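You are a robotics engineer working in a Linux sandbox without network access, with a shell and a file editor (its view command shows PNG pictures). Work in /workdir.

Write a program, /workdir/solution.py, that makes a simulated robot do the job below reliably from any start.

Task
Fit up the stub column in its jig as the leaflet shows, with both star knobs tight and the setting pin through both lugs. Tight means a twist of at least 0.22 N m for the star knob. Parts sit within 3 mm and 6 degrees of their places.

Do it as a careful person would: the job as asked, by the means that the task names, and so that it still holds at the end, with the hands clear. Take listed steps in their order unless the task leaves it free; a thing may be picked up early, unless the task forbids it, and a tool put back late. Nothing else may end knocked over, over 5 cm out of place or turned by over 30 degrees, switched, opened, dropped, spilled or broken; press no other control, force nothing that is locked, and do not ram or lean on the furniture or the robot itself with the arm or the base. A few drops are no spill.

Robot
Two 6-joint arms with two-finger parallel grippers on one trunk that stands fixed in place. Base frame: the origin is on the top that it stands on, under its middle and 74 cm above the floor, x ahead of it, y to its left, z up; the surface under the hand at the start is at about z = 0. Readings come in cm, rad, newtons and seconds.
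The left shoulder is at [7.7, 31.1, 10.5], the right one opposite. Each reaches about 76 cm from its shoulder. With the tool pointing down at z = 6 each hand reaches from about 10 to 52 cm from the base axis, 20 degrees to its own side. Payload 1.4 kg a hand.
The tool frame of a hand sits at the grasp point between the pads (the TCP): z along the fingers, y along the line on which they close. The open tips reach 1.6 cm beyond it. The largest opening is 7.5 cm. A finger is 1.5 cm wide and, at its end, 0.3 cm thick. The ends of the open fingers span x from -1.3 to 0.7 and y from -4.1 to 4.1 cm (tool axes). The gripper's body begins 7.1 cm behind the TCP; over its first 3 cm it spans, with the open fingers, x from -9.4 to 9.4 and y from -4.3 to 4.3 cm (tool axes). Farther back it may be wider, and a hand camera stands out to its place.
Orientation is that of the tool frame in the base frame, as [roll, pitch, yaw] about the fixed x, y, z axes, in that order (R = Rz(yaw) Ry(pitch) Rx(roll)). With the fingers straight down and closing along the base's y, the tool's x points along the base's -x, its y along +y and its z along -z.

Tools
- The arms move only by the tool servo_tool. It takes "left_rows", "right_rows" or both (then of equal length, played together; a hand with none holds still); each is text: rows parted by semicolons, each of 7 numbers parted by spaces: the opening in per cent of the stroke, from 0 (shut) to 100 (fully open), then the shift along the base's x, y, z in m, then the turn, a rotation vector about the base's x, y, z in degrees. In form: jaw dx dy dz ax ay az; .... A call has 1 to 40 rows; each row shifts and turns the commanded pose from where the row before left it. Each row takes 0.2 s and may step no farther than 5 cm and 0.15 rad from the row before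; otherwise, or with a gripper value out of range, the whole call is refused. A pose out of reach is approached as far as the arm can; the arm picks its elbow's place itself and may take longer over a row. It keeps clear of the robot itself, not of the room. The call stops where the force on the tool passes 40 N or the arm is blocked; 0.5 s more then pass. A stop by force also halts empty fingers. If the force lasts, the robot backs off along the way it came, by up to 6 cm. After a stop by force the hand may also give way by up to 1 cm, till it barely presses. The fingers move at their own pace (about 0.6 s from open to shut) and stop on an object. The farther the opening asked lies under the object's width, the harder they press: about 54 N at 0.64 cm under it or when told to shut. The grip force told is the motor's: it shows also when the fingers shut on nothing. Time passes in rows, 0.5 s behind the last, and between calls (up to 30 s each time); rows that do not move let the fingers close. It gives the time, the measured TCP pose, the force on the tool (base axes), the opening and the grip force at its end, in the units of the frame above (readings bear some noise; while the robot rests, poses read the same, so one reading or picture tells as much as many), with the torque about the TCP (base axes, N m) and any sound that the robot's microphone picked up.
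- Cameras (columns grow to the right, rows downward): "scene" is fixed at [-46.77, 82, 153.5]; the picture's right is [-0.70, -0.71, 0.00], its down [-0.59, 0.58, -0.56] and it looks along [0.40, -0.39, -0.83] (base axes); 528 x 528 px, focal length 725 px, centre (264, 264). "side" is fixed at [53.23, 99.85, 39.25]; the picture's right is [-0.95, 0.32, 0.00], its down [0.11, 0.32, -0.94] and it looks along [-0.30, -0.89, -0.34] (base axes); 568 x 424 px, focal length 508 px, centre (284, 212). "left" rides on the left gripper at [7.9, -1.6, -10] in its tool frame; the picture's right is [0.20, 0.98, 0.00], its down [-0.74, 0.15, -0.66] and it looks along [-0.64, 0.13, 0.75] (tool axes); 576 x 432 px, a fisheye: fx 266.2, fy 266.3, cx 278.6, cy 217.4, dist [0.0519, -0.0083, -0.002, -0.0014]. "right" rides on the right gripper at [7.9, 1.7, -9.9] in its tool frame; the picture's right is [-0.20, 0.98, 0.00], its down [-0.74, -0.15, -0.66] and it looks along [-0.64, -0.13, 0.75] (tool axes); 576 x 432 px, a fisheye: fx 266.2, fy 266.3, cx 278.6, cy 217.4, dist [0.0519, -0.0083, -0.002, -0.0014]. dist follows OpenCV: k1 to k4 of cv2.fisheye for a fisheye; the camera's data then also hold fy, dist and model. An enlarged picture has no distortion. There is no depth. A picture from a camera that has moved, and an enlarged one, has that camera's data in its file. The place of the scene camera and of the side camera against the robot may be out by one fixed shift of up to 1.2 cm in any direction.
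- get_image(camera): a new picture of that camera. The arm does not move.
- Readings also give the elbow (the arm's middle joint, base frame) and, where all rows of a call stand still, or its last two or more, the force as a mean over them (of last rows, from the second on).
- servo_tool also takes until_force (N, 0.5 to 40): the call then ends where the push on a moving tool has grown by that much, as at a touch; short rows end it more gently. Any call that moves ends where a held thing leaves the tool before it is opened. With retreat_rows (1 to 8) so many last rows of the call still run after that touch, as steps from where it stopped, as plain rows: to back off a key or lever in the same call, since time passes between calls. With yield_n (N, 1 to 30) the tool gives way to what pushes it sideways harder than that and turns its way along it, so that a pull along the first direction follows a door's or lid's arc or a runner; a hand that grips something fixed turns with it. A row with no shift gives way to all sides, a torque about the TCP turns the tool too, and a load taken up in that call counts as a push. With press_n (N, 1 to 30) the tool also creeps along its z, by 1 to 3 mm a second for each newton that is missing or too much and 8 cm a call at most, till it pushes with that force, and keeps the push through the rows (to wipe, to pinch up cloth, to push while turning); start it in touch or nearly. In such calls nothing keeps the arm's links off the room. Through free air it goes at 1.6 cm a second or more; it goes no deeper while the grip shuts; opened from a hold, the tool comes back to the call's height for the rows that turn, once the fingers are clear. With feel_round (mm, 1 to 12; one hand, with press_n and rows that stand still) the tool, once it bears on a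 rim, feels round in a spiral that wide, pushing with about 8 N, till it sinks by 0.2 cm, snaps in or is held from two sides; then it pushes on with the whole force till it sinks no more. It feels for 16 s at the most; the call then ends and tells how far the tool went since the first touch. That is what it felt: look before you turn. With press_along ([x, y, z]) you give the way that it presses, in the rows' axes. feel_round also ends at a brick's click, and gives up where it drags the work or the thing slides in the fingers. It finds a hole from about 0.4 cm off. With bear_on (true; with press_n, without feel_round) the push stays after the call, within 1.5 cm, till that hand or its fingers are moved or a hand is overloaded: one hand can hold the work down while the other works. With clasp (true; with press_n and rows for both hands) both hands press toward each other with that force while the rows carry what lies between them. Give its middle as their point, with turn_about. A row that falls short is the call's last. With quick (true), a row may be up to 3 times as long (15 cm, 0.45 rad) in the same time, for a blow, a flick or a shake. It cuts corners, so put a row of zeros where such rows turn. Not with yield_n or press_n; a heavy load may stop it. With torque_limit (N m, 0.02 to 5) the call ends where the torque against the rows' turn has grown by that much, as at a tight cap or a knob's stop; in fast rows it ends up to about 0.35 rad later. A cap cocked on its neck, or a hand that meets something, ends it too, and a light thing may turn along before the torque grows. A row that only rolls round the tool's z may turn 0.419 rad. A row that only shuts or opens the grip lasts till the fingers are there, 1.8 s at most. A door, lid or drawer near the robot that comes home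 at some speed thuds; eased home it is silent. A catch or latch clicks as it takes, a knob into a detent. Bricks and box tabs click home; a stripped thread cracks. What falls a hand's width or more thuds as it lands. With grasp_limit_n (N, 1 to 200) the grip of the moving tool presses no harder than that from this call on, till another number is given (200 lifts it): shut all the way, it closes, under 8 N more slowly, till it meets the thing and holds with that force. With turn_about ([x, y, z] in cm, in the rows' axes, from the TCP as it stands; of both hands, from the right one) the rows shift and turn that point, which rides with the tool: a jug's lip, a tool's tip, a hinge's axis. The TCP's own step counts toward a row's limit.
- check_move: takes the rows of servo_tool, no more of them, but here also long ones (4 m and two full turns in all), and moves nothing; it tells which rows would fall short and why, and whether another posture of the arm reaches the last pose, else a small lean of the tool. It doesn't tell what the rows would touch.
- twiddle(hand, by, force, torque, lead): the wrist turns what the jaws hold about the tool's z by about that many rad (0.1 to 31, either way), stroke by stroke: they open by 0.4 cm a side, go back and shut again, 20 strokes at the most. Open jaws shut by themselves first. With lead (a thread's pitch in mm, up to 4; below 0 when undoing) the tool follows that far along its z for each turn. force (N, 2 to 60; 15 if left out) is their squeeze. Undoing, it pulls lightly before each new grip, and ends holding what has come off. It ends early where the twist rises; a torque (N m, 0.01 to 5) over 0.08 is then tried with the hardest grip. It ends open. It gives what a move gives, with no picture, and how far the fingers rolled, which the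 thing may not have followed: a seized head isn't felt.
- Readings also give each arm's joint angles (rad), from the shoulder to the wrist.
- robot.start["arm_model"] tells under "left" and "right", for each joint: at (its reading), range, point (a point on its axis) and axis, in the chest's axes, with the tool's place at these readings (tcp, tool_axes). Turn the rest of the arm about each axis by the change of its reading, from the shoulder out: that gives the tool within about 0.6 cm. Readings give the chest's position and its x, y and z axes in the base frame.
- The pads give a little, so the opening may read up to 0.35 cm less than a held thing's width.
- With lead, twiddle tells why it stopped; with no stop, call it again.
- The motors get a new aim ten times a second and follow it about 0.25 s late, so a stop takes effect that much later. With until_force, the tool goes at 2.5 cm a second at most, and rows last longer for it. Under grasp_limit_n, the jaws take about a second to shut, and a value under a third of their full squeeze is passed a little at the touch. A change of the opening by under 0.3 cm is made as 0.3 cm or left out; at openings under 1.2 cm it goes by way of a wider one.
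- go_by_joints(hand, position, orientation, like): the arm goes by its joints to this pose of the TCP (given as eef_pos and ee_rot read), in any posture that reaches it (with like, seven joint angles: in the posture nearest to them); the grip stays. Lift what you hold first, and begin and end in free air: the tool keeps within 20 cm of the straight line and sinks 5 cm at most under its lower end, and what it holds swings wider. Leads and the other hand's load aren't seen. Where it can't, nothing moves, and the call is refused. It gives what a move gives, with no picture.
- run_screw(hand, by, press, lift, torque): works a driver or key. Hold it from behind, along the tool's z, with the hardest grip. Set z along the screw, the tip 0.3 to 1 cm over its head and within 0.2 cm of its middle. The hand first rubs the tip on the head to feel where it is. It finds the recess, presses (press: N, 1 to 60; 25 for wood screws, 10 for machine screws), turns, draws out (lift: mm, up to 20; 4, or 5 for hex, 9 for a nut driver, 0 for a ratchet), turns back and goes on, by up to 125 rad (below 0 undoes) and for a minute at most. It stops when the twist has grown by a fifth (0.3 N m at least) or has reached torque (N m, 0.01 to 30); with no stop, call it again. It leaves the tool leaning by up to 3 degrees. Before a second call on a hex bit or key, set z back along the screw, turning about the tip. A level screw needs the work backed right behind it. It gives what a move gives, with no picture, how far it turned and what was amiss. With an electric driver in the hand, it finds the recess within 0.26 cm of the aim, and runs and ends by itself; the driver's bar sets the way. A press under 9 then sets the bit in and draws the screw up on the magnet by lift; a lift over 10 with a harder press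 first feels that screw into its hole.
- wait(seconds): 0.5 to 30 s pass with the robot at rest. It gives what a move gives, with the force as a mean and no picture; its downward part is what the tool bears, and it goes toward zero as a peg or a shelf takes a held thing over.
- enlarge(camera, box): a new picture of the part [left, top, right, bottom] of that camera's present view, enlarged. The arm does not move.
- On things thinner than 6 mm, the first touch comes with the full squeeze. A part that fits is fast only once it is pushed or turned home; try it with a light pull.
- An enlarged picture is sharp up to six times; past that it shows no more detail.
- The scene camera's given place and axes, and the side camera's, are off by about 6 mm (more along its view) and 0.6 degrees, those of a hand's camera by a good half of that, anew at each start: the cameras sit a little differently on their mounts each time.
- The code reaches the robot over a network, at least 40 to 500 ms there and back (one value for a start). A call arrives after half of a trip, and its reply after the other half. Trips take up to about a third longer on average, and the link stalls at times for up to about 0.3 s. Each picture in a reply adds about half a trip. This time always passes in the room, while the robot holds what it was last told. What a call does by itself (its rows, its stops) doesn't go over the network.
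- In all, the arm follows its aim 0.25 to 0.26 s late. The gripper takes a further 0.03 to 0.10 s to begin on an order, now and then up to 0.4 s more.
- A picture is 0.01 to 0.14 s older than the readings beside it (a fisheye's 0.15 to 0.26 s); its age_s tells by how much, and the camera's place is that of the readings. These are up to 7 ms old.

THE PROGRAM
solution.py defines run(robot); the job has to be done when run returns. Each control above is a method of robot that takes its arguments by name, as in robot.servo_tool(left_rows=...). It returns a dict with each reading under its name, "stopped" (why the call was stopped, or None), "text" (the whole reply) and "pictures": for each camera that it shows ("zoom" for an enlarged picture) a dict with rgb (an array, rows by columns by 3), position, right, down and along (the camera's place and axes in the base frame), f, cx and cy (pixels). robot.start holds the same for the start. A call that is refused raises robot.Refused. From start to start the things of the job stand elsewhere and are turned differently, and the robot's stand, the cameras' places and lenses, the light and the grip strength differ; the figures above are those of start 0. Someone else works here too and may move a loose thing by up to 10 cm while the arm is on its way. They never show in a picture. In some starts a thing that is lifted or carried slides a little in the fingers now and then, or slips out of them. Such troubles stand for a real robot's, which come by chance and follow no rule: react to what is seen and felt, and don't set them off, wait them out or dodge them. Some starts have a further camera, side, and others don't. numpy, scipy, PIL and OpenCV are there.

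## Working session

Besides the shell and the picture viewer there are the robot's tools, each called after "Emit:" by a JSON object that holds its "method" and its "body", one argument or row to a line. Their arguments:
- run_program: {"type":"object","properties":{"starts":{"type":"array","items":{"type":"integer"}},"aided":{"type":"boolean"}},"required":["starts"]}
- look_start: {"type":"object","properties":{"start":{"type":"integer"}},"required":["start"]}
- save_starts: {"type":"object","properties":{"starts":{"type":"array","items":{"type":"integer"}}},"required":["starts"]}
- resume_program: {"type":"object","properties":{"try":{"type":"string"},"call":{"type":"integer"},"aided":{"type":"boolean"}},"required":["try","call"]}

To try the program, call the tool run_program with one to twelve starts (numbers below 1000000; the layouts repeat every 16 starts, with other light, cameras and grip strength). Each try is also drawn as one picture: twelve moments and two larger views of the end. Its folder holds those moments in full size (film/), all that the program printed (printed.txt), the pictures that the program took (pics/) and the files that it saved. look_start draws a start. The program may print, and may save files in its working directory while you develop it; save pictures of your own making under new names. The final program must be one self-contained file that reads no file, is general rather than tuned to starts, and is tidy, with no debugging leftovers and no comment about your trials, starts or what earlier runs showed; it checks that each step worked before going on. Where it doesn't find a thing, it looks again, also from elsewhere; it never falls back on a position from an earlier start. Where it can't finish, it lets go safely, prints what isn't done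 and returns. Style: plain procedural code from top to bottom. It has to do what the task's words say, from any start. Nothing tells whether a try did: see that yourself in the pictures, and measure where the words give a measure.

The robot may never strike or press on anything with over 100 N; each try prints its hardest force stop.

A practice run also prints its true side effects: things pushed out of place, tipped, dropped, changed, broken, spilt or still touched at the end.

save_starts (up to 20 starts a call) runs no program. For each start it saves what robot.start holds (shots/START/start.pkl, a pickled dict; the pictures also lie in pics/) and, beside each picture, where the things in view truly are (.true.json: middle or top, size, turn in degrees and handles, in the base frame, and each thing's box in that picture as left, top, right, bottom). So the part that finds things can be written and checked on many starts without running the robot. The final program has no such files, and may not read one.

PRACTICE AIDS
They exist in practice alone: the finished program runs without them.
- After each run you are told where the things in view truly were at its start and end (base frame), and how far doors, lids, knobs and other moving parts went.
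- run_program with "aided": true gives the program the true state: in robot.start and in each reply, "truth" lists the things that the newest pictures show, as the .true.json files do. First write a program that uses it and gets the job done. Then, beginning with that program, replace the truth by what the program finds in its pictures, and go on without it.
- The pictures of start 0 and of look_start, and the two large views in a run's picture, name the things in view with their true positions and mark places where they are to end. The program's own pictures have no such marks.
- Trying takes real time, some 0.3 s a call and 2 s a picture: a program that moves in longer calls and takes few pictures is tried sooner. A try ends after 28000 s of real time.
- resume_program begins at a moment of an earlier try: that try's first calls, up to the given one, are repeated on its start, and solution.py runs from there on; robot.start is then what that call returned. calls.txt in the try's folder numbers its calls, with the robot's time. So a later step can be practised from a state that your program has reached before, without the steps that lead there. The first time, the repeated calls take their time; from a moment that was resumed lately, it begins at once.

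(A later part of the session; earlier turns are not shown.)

```bash
cd /workdir && sed -n 1051,1560p final.py
```

```text
def plan_view(cell, views, colour, level):
    """The bench from above at one height: 1 where the views show the colour, -1 where not, 0 where unseen."""
    total, weight = 0, 1e-7
    for seen in views:
        P = apply(inverse(tool_of(cell, seen) @ cell[seen['hand']]['mount']), np.dstack([GROUND, np.full(GROUND.shape[:2], level)]))
        pixels = (project(seen['picture'], P) - 0.5).astype(np.float32)
        shown, clear = (cv2.remap(colour_maps(cell, seen)[key].astype(np.float32), pixels, None, cv2.INTER_LINEAR) for key in (colour, 'clear'))
        trust = clear * (P[..., 2] > 0) / np.linalg.norm(P, axis=2) ** 3
        total, weight = total + trust * (2 * shown - 1), weight + trust
    return (total / weight).astype(np.float32)


def bench_top(cell):
    """Which cells of the ground lie on the bench: the hull of its largest stretch of wood."""
    wood = cv2.morphologyEx((plan_view(cell, cell['views'], 'wood', 0) > 0.3).astype(np.uint8), cv2.MORPH_OPEN, np.ones((7, 7)))
    patches = [c for c in cv2.findContours(wood, cv2.RETR_EXTERNAL, cv2.CHAIN_APPROX_SIMPLE)[0] if cv2.contourArea(c) > 2000]
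    if not patches:
        return np.ones_like(wood)
    return cv2.fillConvexPoly(np.zeros_like(wood), cv2.convexHull(np.vstack(patches)), 1)


def taken(cell, without=()):
    """Which cells of the ground lie under the robot's stand or a known thing."""
    mask = np.zeros(GROUND.shape[:2], np.uint8)
    for frame, half in obstacles(dict(cell, unseen=[]), without=without):
        corners = apply(frame, np.array(list(itertools.product(BOTH, repeat=3))) * (half + 0.3))
        cv2.fillConvexPoly(mask, cv2.convexHull(((corners[:, :2] - GROUND[0, 0]) / CELL).round().astype(np.int32)), 1)
    return mask > 0


def candidates(cell, views, kind, count, without=()):
    """The poses at which the plan view is most like the thing's sign, each with its score."""
    colour, levels, patches, period = SIGNS[kind]
    plan = np.min([plan_view(cell, views, colour, level) for level in levels], 0)
    plan[taken(cell, without)] = -0.5
    half = int(np.abs(np.vstack(patches)).max() * 1.3 / CELL) + 6
    yaws, scores = np.arange(0, period, 3 if half > 40 else 7.5) - period // 2, []
    for yaw in yaws:
        inside = np.zeros((2 * half + 1, 2 * half + 1), np.uint8)
        for patch in patches:
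            cv2.fillPoly(inside, [np.round((patch @ turn('z', yaw)[:2, :2].T / CELL + half) * 16).astype(np.int32)], 1, shift=4)
        ring = cv2.dilate(inside, cv2.getStructuringElement(cv2.MORPH_ELLIPSE, (9, 9))) - inside
        if kind == 'leaflet':
            back, aside = ((np.indices(inside.shape).T - half) @ turn('z', yaw)[:2, :2] * CELL).T.transpose(0, 2, 1)
            ring = ring * (back < 1.5) * np.where(np.abs(aside) > 21, 8, 1)
        scores.append(cv2.filter2D(plan, -1, (inside / inside.sum() - ring / ring.sum()).astype(np.float32) / 2))
    scores, found = np.array(scores) * cv2.erode(cell['bench'], np.ones((15, 15)), borderValue=0), []
    for _ in range(count):
        k, row, column = np.unravel_index(scores.argmax(), scores.shape)
        found.append((flat(*GROUND[row, column], 0, yaws[k]), scores[k, row, column]))
        alike = np.abs(wrap(yaws - yaws[k], period)) < 91
        scores[alike, max(row - 8, 0):row + 9, max(column - 8, 0):column + 9] = -1
    return found


def scene_of(cell, hand, tool, opening, things, unsure):
    """The things, with the hand at a pose about as unsure as given, its fingers and its camera."""
    scene = {name: dict(n, u=np.zeros(6)) for name, n in things.items()}
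    scene[hand] = node(None, tool, root=unsure)
    scene['fingers'] = node(hand, np.eye(4), joined([fingers_mesh(opening, 0.05), PALM]), traced=False)
    scene['camera'] = node(hand, cell[hand]['mount'])
    return scene


def calibrate_joints(cell, jig):
    """Finds the joints' offsets and the jig's pose from all the views that show the jig."""
    sightings = []
    for seen in cell['views']:
        hand = seen['hand']
        if 'on jig' not in seen:
            scene = scene_of(cell, hand, tool_of(cell, seen), seen['opening'], {'jig': node(None, jig, MESH['jig'])}, doubt(1, 1, 0.6, 3, 3, 3))
            seen['on jig'] = None
            if len(outline(scene, seen['picture'], 'camera', 5)['own']) > 130:
                search(scene, hand, seen['picture'], 'camera')
                fit(scene, [(seen['picture'], 'camera')], (6, 4, 3, 2))
                if share(scene['jig']) > 0.45:
                    spread = 4 * scene[hand]['covariance'] + doubt(0.07, 0.07, 0.07, 0.15, 0.15, 0.15) ** 2
                    seen['on jig'] = inverse(jig) @ placed(scene, hand), np.linalg.inv(np.linalg.cholesky(spread))
        if seen['on jig']:
            sightings.append((hand, seen['joints'], *seen['on jig']))

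    def arms(x):
        """The readings are true where a hand starts, so the offsets go with a shift of the arm's foot."""
        for hand, part in zip(SIDE, x[3:].reshape(2, 9)):
            offsets, q = np.radians(part[:6]), cell[hand]['first joints']
            ends = links(DRAWN[hand], np.array([q, q + offsets]))[-1][:, :3, 3]
            yield hand, dict(cell[hand], offsets=offsets, foot=DRAWN[hand]['foot'] + ends[0] - ends[1] + part[6:])

    def misses(x):
        arm, M = dict(arms(x)), jig @ flat(x[0], x[1], 0, x[2])
        rows = [weight @ to_twist(inverse(M @ tool) @ links(arm[hand], q + arm[hand]['offsets'])[-1]) for hand, q, tool, weight in sightings]
        return np.concatenate(rows + [x / np.r_[5, 5, 5, np.tile([0.35, 0.8, 2, 4, 1.2, 2.5, 0.12, 0.12, 0.2], 2)]])

    x = least_squares(misses, np.zeros(21), loss='soft_l1').x
    cell.update(arms(x))
    return jig @ flat(x[0], x[1], 0, x[2]), {hand: sum(s[0] == hand for s in sightings) for hand in SIDE}


def group(cell, name, M):
    """The nodes of a thing at a pose, with what it still bears."""
    nodes = {name: node(None, M, MESH[kind_of(name)])}
    return nodes | {part: dict(node(name, at, MESH[kind_of(part)]), home=at) for part, at in LOADS.get(name, {}).items() if part not in cell['things']}


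def confirm(cell, views, name, M):
    """Fits a candidate to the two views that show most of it; gives its pose and the share of its edges found."""
    scenes = []
    for seen in views:
        scene = scene_of(cell, seen['hand'], tool_of(cell, seen), seen['opening'], group(cell, name, M), doubt(0.2, 0.2, 0.2, 0.3, 0.3, 0.3))
        scenes.append((len(outline(scene, seen['picture'], 'camera', 3)['own']), scene, seen['picture']))
    results = [(M, 0.0)]
    for count, scene, picture in sorted(scenes, key=lambda entry: -entry[0])[:2]:
        if count > 15:
            scene[name]['root'] = doubt(0.8, 0.8, yaw={'knob': 20, 'post': 25, 'strap': 6}.get(kind_of(name), 2.5))
            search(scene, name, picture, 'camera', count=500)
            fit(scene, [(picture, 'camera')], (4, 3, 2), 3)
            nodes = [scene[part] for part in group(cell, name, M)]
            results.append((placed(scene, name), sum(n['matched'] for n in nodes) / max(sum(n['expected'] for n in nodes), 15)))
    return max(results, key=lambda result: result[1])


# ---------------------------------------------------------------- choosing hands and grips

def sine(degrees):
    return np.sin(np.radians(degrees))


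def toe(lean):
    """How far the lowest corner of a leaning finger lies under the middle of its end."""
    return max(0.5 * sine(lean), -0.76 * sine(lean))


def grip(kind, end, heading, lean, width, spare, cost, lying=np.eye(4), roll=0):
    """A way to hold a thing that stands, or lies at the given pose: the middle of the fingers' ends, and the hand's slant.
    Its exits are the moves, along the fingers or straight up, that take the fingers clear of the thing."""
    tool, exits = inverse(lying) @ aimed(end, heading, lean) @ flat(0, 0, -1.6, roll), []
    fingers = hand_balls('left', 0)[:, :3] * (1, 0, 1)
    for way in [(0, 0, -1)] + [(lying @ tool)[2, :3]] * (lean != 0):
        shifts = np.outer(np.arange(1.5, 9, 0.25), way)
        points = apply(tool, fingers + shifts[:, None])
        gaps = np.min([gaps_to(frame, half, points).min(1) for frame, half in BLOCKS[kind]], 0)
        exits.append(pose(shifts[np.argmax(gaps > 1.1)]))
    if abs(lean) < 15:
        exits.append(exits[-1] @ shift(z=1.6) @ turn('y', -9) @ shift(z=-1.6))
    return {'tool': tool, 'lean': lean, 'upright': lying[2, 2] > 0.9, 'exits': exits,
            'width': width, 'opening': min(width + 2 * spare, STROKE), 'cost': cost, 'slack': 0.0}


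GRIPS = {
    'sole': [grip('sole', (-0.3 + 0.5 * sine(a), side * 4.525, 0.23 + toe(a)), 0, a, 3.95, 0.8, a / 8) for a in (0, 10, 20, 30) for side in BOTH],
    'head': [grip('head', (-0.4 + 1.2 * sine(a), 0, -0.45 + toe(a)), 0, a, 5.6, 0.7, a / 30) for a in (0, 12, 24, 36, 45)]
    + [grip('head', (-0.4 + 0.5 * sine(a), 0, 0.23 + toe(a)), 0, a, 5.6, 0.7, 5 + a / 8) for a in (-15, 0, 15, 30)],
    'strap': [grip('strap', (-0.4 + sine(a), 0, 0.28 + toe(a)), 0, a, 2.4, 0.7, abs(a) / 30) for a in (-30, -15, 0, 12, 24, 34, 42)]
    + [grip('strap', (x, 0, 0.22 + toe(a)), 0, a, 2.4, 0.7, 4) for x, a in ((-2.2, 46), (1, -36))]
    + [grip('strap', (0, -0.4 + 0.5 * sine(a), 0.28 + toe(a)), 90, a, 7.0, 0.3, 6 + abs(a) / 30) for a in (-36, -18, 0, 20, 40)],
    'knob': [grip('knob', (0.9 * sine(a), 0, 0.5), 0, a, 3.3, 0.95, abs(a) / 30) for a in (-28, -14, 0, 12, 24, 36, 44)],
    'post': [grip('post', apply(turn('z', h), (x, 0, z)), h, a, 5.0, 1.0, abs(a - 15) / 30 + (a > 60)) for h in (0, 90) for x, z, a in
             ((-0.6, 6.8, 0), (0, 6.8, 15), (0.6, 6.8, 30), (1.1, 6.8, 45), (1.3, 7.0, 60), (0.6, 7.8, 70))],
    'gusset': [grip('gusset', (-0.85, 0, 2.7), 180, a, 0.6, 0.6, abs(a - 45) / 15) for a in (38, 45, 54)]
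    + [grip('gusset', (-0.9, 0, 2.7), 180, a, 0.6, 0.6, 0.5 + abs(a) / 30) for a in (-24, -12, 0, 12, 24)]
    + [grip('gusset', (-0.6, 0, 3.2), 0, a, 0.6, 0.6, 1 + abs(a) / 15) for a in (-20, -10, 0)]
    + [grip('gusset', (x, 0, z), 0, a, 0.6, 0.6, 2 + a / 10) for x, z, a in ((0.1, 2.6, 7), (0.6, 1.8, 11))],
    'lug': [grip('lug', (-0.5 + 1.8 * sine(a), 0, 1.6 + 0.6 * sine(a)), 0, a, 0.6, 0.5, abs(a) / 45) for a in (-15, 0, 15, 30, 45)]
    + [grip('lug', (0, 0, 3.0), 0, a, 0.6, 0.5, a / 30) for a in (52, 58)]
    + [grip('lug', (0, -0.3 + 0.9 * sine(a), 2.8), 90, a, 4.4, 0.7, 20) for a in (0, 20, 40, 55, 68)],
    'pin': [grip('pin', (x, 0, -0.55), 0, a, 1.2, 0.5, cost) for x, a, cost in ((-3.6, 32, 3), (-3.4, 45, 0), (-3.3, 56, 0.5))]
    + [grip('pin', (-3.4, 0, -0.55), 180, a, 1.2, 0.5, 0.8) for a in (0, -15, -30)]
    + [grip('pin', (-3.2, 0, toe(a) - 0.37), 0, a, 1.2, 0.5, 6) for a in (30, 42)]
    + [grip('pin', (-3.3, 0, toe(a) - 0.37), 180, a, 1.2, 0.5, 6) for a in (0, -15, -30)]}

# Grips on the post's top from any side, good only to fetch it from afar.
FETCHES = [grip('post', apply(turn('z', h), (x, 0, z)), h, a, 6.0, 0.75, 3 - 3 * x) for h in range(0, 360, 6)
           for x, z, a in ((0.8, 8.4, 68), (0.6, 9.3, 78), (0, 9.5, 80), (-0.4, 9.5, 80), (-1, 9.5, 77))]

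# The poses in which a thing can come to rest on a flat top, and grips that take it up from those that are not upright.
RESTING = {'sole': [np.eye(4)], 'head': [np.eye(4)], 'pin': [shift(z=0.627)],
           'strap': [np.eye(4), shift(0, 0.5, 1.2) @ turn('x', 90)],
           'knob': [np.eye(4), shift(z=2.4) @ turn('x', 180), shift(0, 1.2, 1.76) @ turn('x', 90)],
           'post': [np.eye(4)] + [shift(5, 0, 2.5) @ turn('y', -90) @ turn('z', a) for a in (0, 90)],
           'gusset': [shift(0, 0.88 * a, 0.29) @ turn('x', 90 * a) for a in BOTH]
           + [shift(z=1.9) @ turn('y', -90), shift(z=2.11) @ turn('y', 113.4), shift(z=0.56)],
           'lug': [shift(0, 0.8, 0.29) @ turn('x', 90), shift(z=2.2) @ turn('y', 90), shift(z=4.4) @ turn('y', 180), shift(z=0.56)]}
SLANTS = [(heading, lean) for heading in (0, 180) for lean in (-30, -15, 0, 15, 30, 42)]
RESCUES = {'strap': [grip('strap', (x, 0, 0.7), h, a, 1.0, 0.7, abs(a) / 30, lying=RESTING['strap'][1]) for h, a in SLANTS for x in (-2.6, 2.6)],
           'knob': [grip('knob', (0, 0, 1.7 + toe(a)), h + 30, a, 2.3, 0.7, abs(a) / 30, lying=RESTING['knob'][1]) for h, a in SLANTS]
           + [grip('knob', (0, 0, 2.2), h, a, 2.4, 0.7, abs(a) / 30, lying=RESTING['knob'][2]) for h, a in SLANTS],
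           'post': [grip('post', (1.5, 0, 1.6), h, a, 5.0, 1.0, abs(a) / 30, lying=M) for h, a in SLANTS for M in RESTING['post'][1:]],
           'gusset': [grip('gusset', (-0.05, 0, 0.23 + toe(a)), h + 90, a, 3.7, 0.7, abs(a) / 10, lying=M) for h, a in SLANTS for M in RESTING['gusset'][:2]]
           + [grip('gusset', end, h, a, 0.6, 0.6, abs(a) / 30, lying=M) for h, a in SLANTS
              for end, M in zip([(-0.4, 0, 1.8), (0.4, 0, 1.6)], RESTING['gusset'][2:])],
           'lug': [grip('lug', (0, 0, 0.23 + toe(a)), h + 90, a, 4.4, 0.7, abs(a) / 10, lying=RESTING['lug'][0]) for h, a in SLANTS]
           + [grip('lug', end, h, a, 0.6, 0.6, abs(a) / 30, lying=M) for h, a in SLANTS
              for end, M in zip([(0.3, 0, 2.4), (0, 0, 3.5)], RESTING['lug'][1:])]}

# The turns that leave a thing looking the same.
ALIKE = {kind: [turn('z', a) for a in range(0, 360, step)] for kind, step in
         {'sole': 90, 'head': 180, 'strap': 180, 'knob': 60, 'post': 180, 'gusset': 360, 'lug': 180}.items()}
ALIKE['pin'] = [turn('xz', (roll, a)) for a in (0, 180) for roll in (0, -15, 15, -30, 30, -45, 45, -60, 60)]

# How high a thing's frame is when it stands on the bench, and how far it is lifted to be clear of its place.
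FOOT = {'sole': 0, 'head': 0, 'strap': 0, 'knob': 0, 'post': 0, 'gusset': 0.56, 'lug': 0.56}
LIFT = {'sole': 3.2, 'head': 2.2, 'strap': 3.3, 'knob': 2.6, 'post': 2.4, 'gusset': 2.4, 'lug': 2.0, 'pin': 2.0}

# How far apart along their fingers two hands begin and end when they pass a thing on.
APART = 6.5


def station(parent, at, **marks):
    return {'parent': parent, 'at': at, **marks}


GOALS = {'sole': [station('jig', shift(z=2))],
         'strap': [station('jig', flat(a * 4.5, a * 9, 2.6, 90)) for a in BOTH],
         'knob': [station('jig', shift(a * 4.5, a * 9, 3.6), strokes=(120,)) for a in BOTH],
         'post': [station('sole', turn('z', 90))],
         'gusset': [station('sole', turn('z', a) @ shift(4.5, 0, 0.6)) for a in range(0, 360, 90)],
         'head': [station('post', shift(z=10))],
         'lug': [station('head', shift(0, a * 1.6, 0.6)) for a in BOTH],
         'pin': [station('head', flat(0, 0, 3.2, 90))]}


def where(cell, place):
    return placed(cell['things'], place['parent']) @ place['at']


def lifted(kind, place, M, more=0.0):
    """The pose from which a held thing goes to M at a station: a gusset keeps off the post, the pin comes endwise."""
    if kind == 'pin' and place['parent'] == 'head':
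        return shift(z=0.4 * more) @ M @ shift(-place.get('endwise', 7.6) - 0.5 * more)
    height = (LIFT[kind] if place['parent'] or place.get('perched') else 1.2) + more
    return shift(z=height) @ M @ shift(0.2 * height * (kind == 'gusset' and place['parent'] == 'sole'))
< truncated lines 234-244 >
...) for angles in q) + g['slack'] / 8
    if room < 0.03:
        return np.inf, None
    cost = g['cost'] / 2 + 30 * (1 - way['exit'][2, 2]) + abs(tool[2, 1]) * (3 if place['parent'] == 'holder' else 1)
    bend = min(angles[2] for angles in q)
    cost += 0.12 / room + 0.12 / (bend - 0.2) ** 2 + np.interp(bend, (0.5, 0.75), (6, 0)) + 0.4 * abs(q[0][4]) + 0.2 * abs(q[0][5])
    if way['stroke']:
        cost += abs(g['lean']) / 8 + 3e4 / way['stroke'] ** 2 - 1.5
    return cost, np.vstack([np.linspace(q[0], end, 12)[[1, 6, 11]] for end in q[1:3]] + q[3:])


def crowding_cost(cell, hand, q, g, blocks):
    """Grows as the fingers, or with a wider berth the rest of the arm, come near to other things or to the parked arm."""
    blocks = blocks + [block(0, 0, 8, 8, -5, 31, links(DRAWN[other(hand)], PARKED[other(hand)])[1])]
    balls = np.unique(np.vstack([hand_balls(hand, g['opening']), hand_balls(hand, g['width'])]), axis=0)
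    gap, berth = (clearance(cell, hand, q, balls[rows], blocks).min() + g['slack'] for rows in (balls[:, 3] == 0, balls[:, 3] > 0))
    return 0.2 / gap + 1.2 / (berth - 0.3) if gap > 0.05 and berth > 0.5 else np.inf


def ways_at(cell, name, place, holds, alikes=None):
    """The best way in which each hold, a hand and a grip, can serve a station:
    its cost, the thing's like pose, the fingers' exit and, for a knob, the stroke."""
    kind, ways, blocks = kind_of(name), {}, obstacles(cell, without=[name])
    for k, (hand, g) in holds.items():
        tries = [{'alike': alike, 'exit': out, 'stroke': stroke} for alike in alikes or ALIKE[kind]
                 for out in g['exits'] for stroke in place.get('strokes', (0,))]
        least = np.inf
        for cost, q, way in sorted(((*reach_cost(cell, hand, kind, place, g, way), way) for way in tries), key=lambda entry: entry[0])[:16]:
            if cost + 0.6 < least:
                cost += crowding_cost(cell, hand, q, g, blocks)
                if cost < least:
                    least, ways[k] = cost, dict(way, cost=cost)
    return ways


def cheapest(here, there):
    """The cost of the best single carry between two stations, and its hold."""
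    return min(((here[k]['cost'] + there[k]['cost'], k) for k in here if k in there), default=(np.inf, None))


def bare_spots(cell, name, radius, near):
    """Points of the bench with so much room round them for a thing, the handiest first."""
    room = cv2.distanceTransform((cell['bench'] * ~taken(cell, [name])).astype(np.uint8), cv2.DIST_L2, 5) * CELL
    spots = GROUND[::8, 32::8][room[::8, 32::8] > max(radius, {'sole': 10.5, 'head': 6.5}.get(name, 0))]
    reach = np.linalg.norm(spots[:, None] - [(6, 30), (6, -30)], axis=2).min(1)
    start, end = (np.linalg.norm(spots - point, axis=1) for point in (placed(cell['things'], name)[:2, 3], near))
    chosen = []
    for spot in spots[np.argsort(end + 0.3 * start + 2 * np.maximum(22 - reach, 0))]:
        if len(chosen) < 70 and all(np.linalg.norm(spot - before) > 5 for before in chosen):
            chosen.append(spot)
    return chosen


def bench_stops(cell, name, goal):
    """Stations on the bare bench at which a thing can wait for a new grip."""
    kind = kind_of(name)
    spots = bare_spots(cell, name, 4.8, where(cell, goal)[:2, 3]) if kind in FOOT else []
    return [station(None, flat(*spot, FOOT[kind], yaw)) for spot in spots for yaw in range(0, 360 // len(ALIKE[kind]), 30)]


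def holds_of(grips):
    return dict(enumerate(itertools.product(SIDE, grips)))


def present_hold(cell, name):
    """The hand that holds a thing, and the grip as it truly is."""
    thing = cell['things'][name]
    return thing['parent'], dict(thing['grip'], tool=inverse(thing['at']), cost=0, slack=0.2)


def choose(cell, name, goal, stops=None):
    """The first carry of the best way to the goal, straight or, if stops are given, by one of them or by the bare bench
    for a new grip: its cost, hand and grip, the way at the start, the station and the way there."""
    thing, kind = cell['things'][name], kind_of(name)
    holds = holds_of(GRIPS[kind])
    there = ways_at(cell, name, goal, holds)
    if thing['parent'] in SIDE:
        holds[-1], here = present_hold(cell, name), {-1: {'cost': 1}} if thing['grip']['upright'] else {}
        there |= ways_at(cell, name, goal, {-1: holds[-1]})
    else:
        here = ways_at(cell, name, thing, holds)
    for k, way in (*here.items(), *there.items()):
        way['cost'] += 2.5 * cell['failures'].count((name, holds[k][0], holds[k][1]['lean']))
    direct, key = cheapest(here, there)
    best, place, ways = direct, goal, there
    if best > 9 and here and there and stops is not None:
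        for count, stop in enumerate(stops + bench_stops(cell, name, goal)):
            via = ways_at(cell, name, stop, {k: holds[k] for k in here})
            first, first_key = cheapest(here, via)
            if first < best:
                second, _ = cheapest(ways_at(cell, name, stop, {k: holds[k] for k in there if k >= 0}), there)
                cost = first + second + (stop['parent'] is None) * FOOT[kind] * 3
                if cost < best and second < direct - 1:
                    best, key, place, ways = cost, first_key, stop, via
            if best < 9 + count / 8:
                break
    if key is None:
        return {}
    return {'cost': best, 'hand': holds[key][0], 'grip': holds[key][1], 'from': here[key], 'place': place, 'to': ways[key]}


def takings(kind, giver, held):
    """The ways in which the other hand can close on a thing that is held by a grip: a cost, its grip's number and the like pose."""
    blocks, found = hand_blocks(giver, held['width'], held['tool']) + hand_blocks(giver, held['opening'], held['tool']), []
    for (k, g), alike in itertools.product(enumerate(GRIPS[kind]), ALIKE[kind]):
        tools = np.array([alike @ g['tool'] @ shift(z=-back) for back in (0, 1.5, 3, APART)])
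        balls = carried(tools, np.vstack([hand_balls(other(giver), g[key]) for key in ('width', 'opening')]))
        gap = min((gaps_to(frame, half, balls[..., :3]) - 1.3 * balls[..., 3]).min() for frame, half in blocks)
        if gap > 0.15:
            found.append((1.5 / gap, k, alike))
    return sorted(found, key=lambda entry: entry[0])


def choose_rescue(cell, name):
    """The best way to take up a thing, however it lies, so that the other hand can take it over."""
    kind, plans = kind_of(name), []
    if cell['things'][name]['parent'] in SIDE:
        return dict(zip(('hand', 'grip'), present_hold(cell, name)))
    holds = holds_of(GRIPS[kind] + RESCUES.get(kind, []))
    for k, way in ways_at(cell, name, cell['things'][name], holds).items():
        hand, g = holds[k]
        for cost, _, _ in takings(kind, hand, g)[:1]:
            cost += way['cost'] + 2.5 * cell['failures'].count((name, hand, g['lean']))
            plans.append({'cost': cost, 'hand': hand, 'grip': g, 'from': way})
    return min(plans, key=lambda plan: plan['cost'], default={})


def choose_fetch(cell, name):
    """How a hand best gets hold of the post where it stands out of good reach."""
    holds = holds_of(FETCHES if name == 'post' else [])
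    ways = ways_at(cell, name, cell['things'][name], holds, [np.eye(4)])
    plans = [{'cost': way['cost'], 'hand': holds[k][0], 'grip': holds[k][1], 'from': way, 'fetch': True} for k, way in ways.items()]
    return min(plans, key=lambda plan: plan['cost'], default={})


def choose_drag(cell, name):
    """How the shut fingertips best press their lowest corner on a low thing's middle, where a strap or a knob has a hole,
    and draw it to where it is easily taken."""
    kind, thing = kind_of(name), cell['things'][name]
    points, blocks = skin(kind, thing['at']), obstacles(cell, without=[name])
    if thing['parent'] or kind == 'sole' or np.ptp(points[:, 2]) > 7:
        return {}
    top = np.r_[apply(thing['at'], middle_of(kind))[:2], points[:, 2].max() + 0.5]

    def press(heading, lean, roll):
        tips = apply(aimed((0, 0, 0), heading, lean) @ turn('z', roll), list(itertools.product((0.37, -0.75), (-0.3, 0.3), [0])))
        return grip(kind, top - tips[tips[:, 2] < tips[:, 2].min() + 0.05].mean(0), heading, lean, 0, 0, 9 / abs(lean), thing['at'], roll)

    presses = holds_of(itertools.starmap(press, itertools.product(range(0, 360, 20), (-38, -22, 22, 42), (0, -45, 45, -68, 68))))
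    here, plans = ways_at(cell, name, thing, presses, [np.eye(4)]), []
    presses = {k: presses[k] for k in sorted(here, key=lambda k: here[k]['cost'])[:12]}
    inland = GROUND[cv2.erode(cell['bench'], np.ones((30, 30))) > 0]
    for far, angle in itertools.product((3, 6, 10, 14), range(0, 360, 30)):
        step = apply(turn('z', angle), (far, 0, 0))
        path = points[::3] + np.linspace((0, 0, 0.15), step + (0, 0, 0.15), 2 * far)[:, None]
        if np.abs(inland - (top + step)[:2]).max(1).min() < 1 and all(gaps_to(frame, half, path).min() > 0 for frame, half in blocks):
            halfway, end = (station(None, pose(part * step) @ thing['at']) for part in (0.5, 1))
            takes = sorted(way['cost'] for way in ways_at(cell, name, end, holds_of(GRIPS[kind] + RESCUES.get(kind, []))).values())
            on_the_way = ways_at(cell, name, halfway, presses, [np.eye(4)])
            cost, k = cheapest(here, ways_at(cell, name, end, {k: presses[k] for k in on_the_way}, [np.eye(4)]))
            if k is not None:
                cost += far / 4 + np.minimum(takes + [40] * 3, 40)[:3].mean()
                plans.append({'cost': cost, 'hand': presses[k][0], 'grip': presses[k][1], 'from': here[k], 'drag': step})
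    return min(plans, key=lambda plan: plan['cost'], default={})


def next_move(cell, name, goal, stops, stuck):
    """The plan for a thing's next move. The arms' margins from their own limits are lessened only where there is none."""
    for daring in (0, 0.7, 1.4):
        for hand in SIDE:
            cell[hand]['daring'] = daring
        if ways_at(cell, name, goal, holds_of(GRIPS[kind_of(name)])):
            plan = choose(cell, name, goal, stops) or choose_rescue(cell, name)
            if cell['things'][name]['parent'] not in SIDE and (stuck or plan.get('cost', np.inf) > 25):
                plan = choose_drag(cell, name) or choose_fetch(cell, name) or plan
            if plan:
                return plan
    raise Trouble(f'no hand can take the {name} from where it is to its place')


def choose_meeting(cell, name, goal):
    """Where two hands best pass a held thing on: the giver's joint angles, and the taker's grip and way."""
    kind, (giver, held) = kind_of(name), present_hold(cell, name)
    taker, rng = other(giver), np.random.default_rng(len(cell['failures']))
    there = ways_at(cell, name, goal, {k: (taker, g) for k, g in enumerate(GRIPS[kind])})
    options = sorted(((cost + there.get(k, {'cost': 8 + GRIPS[kind][k]['cost']})['cost'], GRIPS[kind][k], alike)
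                      for cost, k, alike in takings(kind, giver, held)), key=lambda option: option[0])[:8]

    def strain(hand, tool):
        q = [joints_for(cell[hand], tool @ shift(z=-back)) for back in (0, APART)]
        room = min(leeway(cell[hand], angles) for angles in q)
        return (0.5 / room + 0.5 / q[0][2] ** 2, np.array(q)) if room > 0.15 else (np.inf, None)

    choices = []
    for R in Rotation.random(8000, random_state=rng).as_matrix():
        M = pose(rng.uniform((18, -18, 10), (42, 18, 32)), R)
        first, giving = strain(giver, M @ held['tool'])
        for cost, g, alike in options if first < np.inf else []:
            second, taking = strain(taker, M @ alike @ g['tool'])
            choices += [(cost + first + second + M[2, 3] / 10, giving, taking, g, alike)] * int(second < np.inf)
    blocks = obstacles(cell)
    for cost, giving, taking, g, alike in sorted(choices, key=lambda choice: choice[0]):
        giver_arm = arm_blocks(cell, giver, giving[0])
        if (clearance(cell, giver, giving, load_balls(cell, giver), blocks).min() > 2.5
                and clearance(cell, taker, taking, hand_balls(taker, g['opening']), blocks + giver_arm[:3]).min() > 2.5):
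            return giving[0], g, {'alike': alike, 'exit': shift(z=-APART)}
    raise Trouble(f'the {name} cannot be passed to the other hand')


# ---------------------------------------------------------------- close looks

LOOSE = doubt(0.6, 0.6, yaw=3)
SEATED = doubt(0.04, 0.04, 0.01, 0.3, 0.3, 0.6)
UNSEATED = doubt(0.2, 0.2, 0.2, 3, 3, 3)
GRIPPED = doubt(0.06, 0.04, 0.06, 0.7, 1, 0.7)
SLIPPED = doubt(0.5, 0.05, 0.5, 2, 10, 2)


def in_own_frame(at, root):
    """A doubt about the parent's origin and axes, as it is in the frame of a child at that pose."""
    back = at[:3, :3].T
    return np.block([[back, back @ np.cross(at[:3, 3], np.eye(3))], [np.zeros((3, 3)), back]]) @ root


def corners_of(things, name):
    return apply(placed(things, name), things[name]['mesh']['edges'][:, 0])


def put(things, name, parent, at, homed=True):
    """Notes where a thing is. A home is a pose that it keeps to, so that the errors of many looks do not add up."""
    things[name].update(parent=parent, at=at, home=at if homed else None)


def attach(things, name, parent):
    put(things, name, parent, inverse(placed(things, parent)) @ placed(things, name), False)


def home_of(n):
    return n['at'] if n.get('home') is None else n['home']


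def loosen(n, root):
    """Frees a node about its home, beginning from where it stands."""
    n.update(at=home_of(n), root=root, u=np.linalg.lstsq(root, to_twist(inverse(home_of(n)) @ n['at']), rcond=None)[0])


def turn_tabs(things, scene, picture):
    """Turns the post by a right angle, or end for end, if its tabs have shown better that way in the last few looks."""
    turns, scores = [end @ turn('z', a) for end in (np.eye(4), shift(z=10) @ turn('x', 180)) for a in (0, 90)], []
    for M in local(scene['post']) @ np.array(turns):
        seen = outline(dict(scene, post=dict(scene['post'], at=M, root=None)), picture, 'camera', 3)
        rows = (seen['owner'] == 'post') & (seen['own'][:, 2] > 10.1) & (M[2, 2] > -0.7)
        offsets, strengths = edges_near(picture, seen['pixels'][rows], seen['normals'][rows], 3) if rows.any() else np.zeros((2, 1, 1))
        scores.append((strengths * np.exp(-0.25 * offsets ** 2)).max(1).sum() / (len(offsets) + 8))
    scores = 0.7 * things['post'].get('tabs', 0) + np.array(scores)
    best = np.argmax(scores + (0.15, 0, 0, 0))
    scene['post'].update(at=local(scene['post']) @ turns[best], u=np.zeros(6))
    things['post'].update(at=things['post']['at'] @ turns[best], tabs=scores[np.arange(4) ^ best])


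def merit(n):
    return n['matched'] - 0.4 * n['expected']


def better(scene, second, name):
    """The second of two fitted scenes if it shows a node clearly better than the first."""
    return second if merit(second[name]) > merit(scene[name]) + 0.025 * scene[name]['expected'] else scene
```

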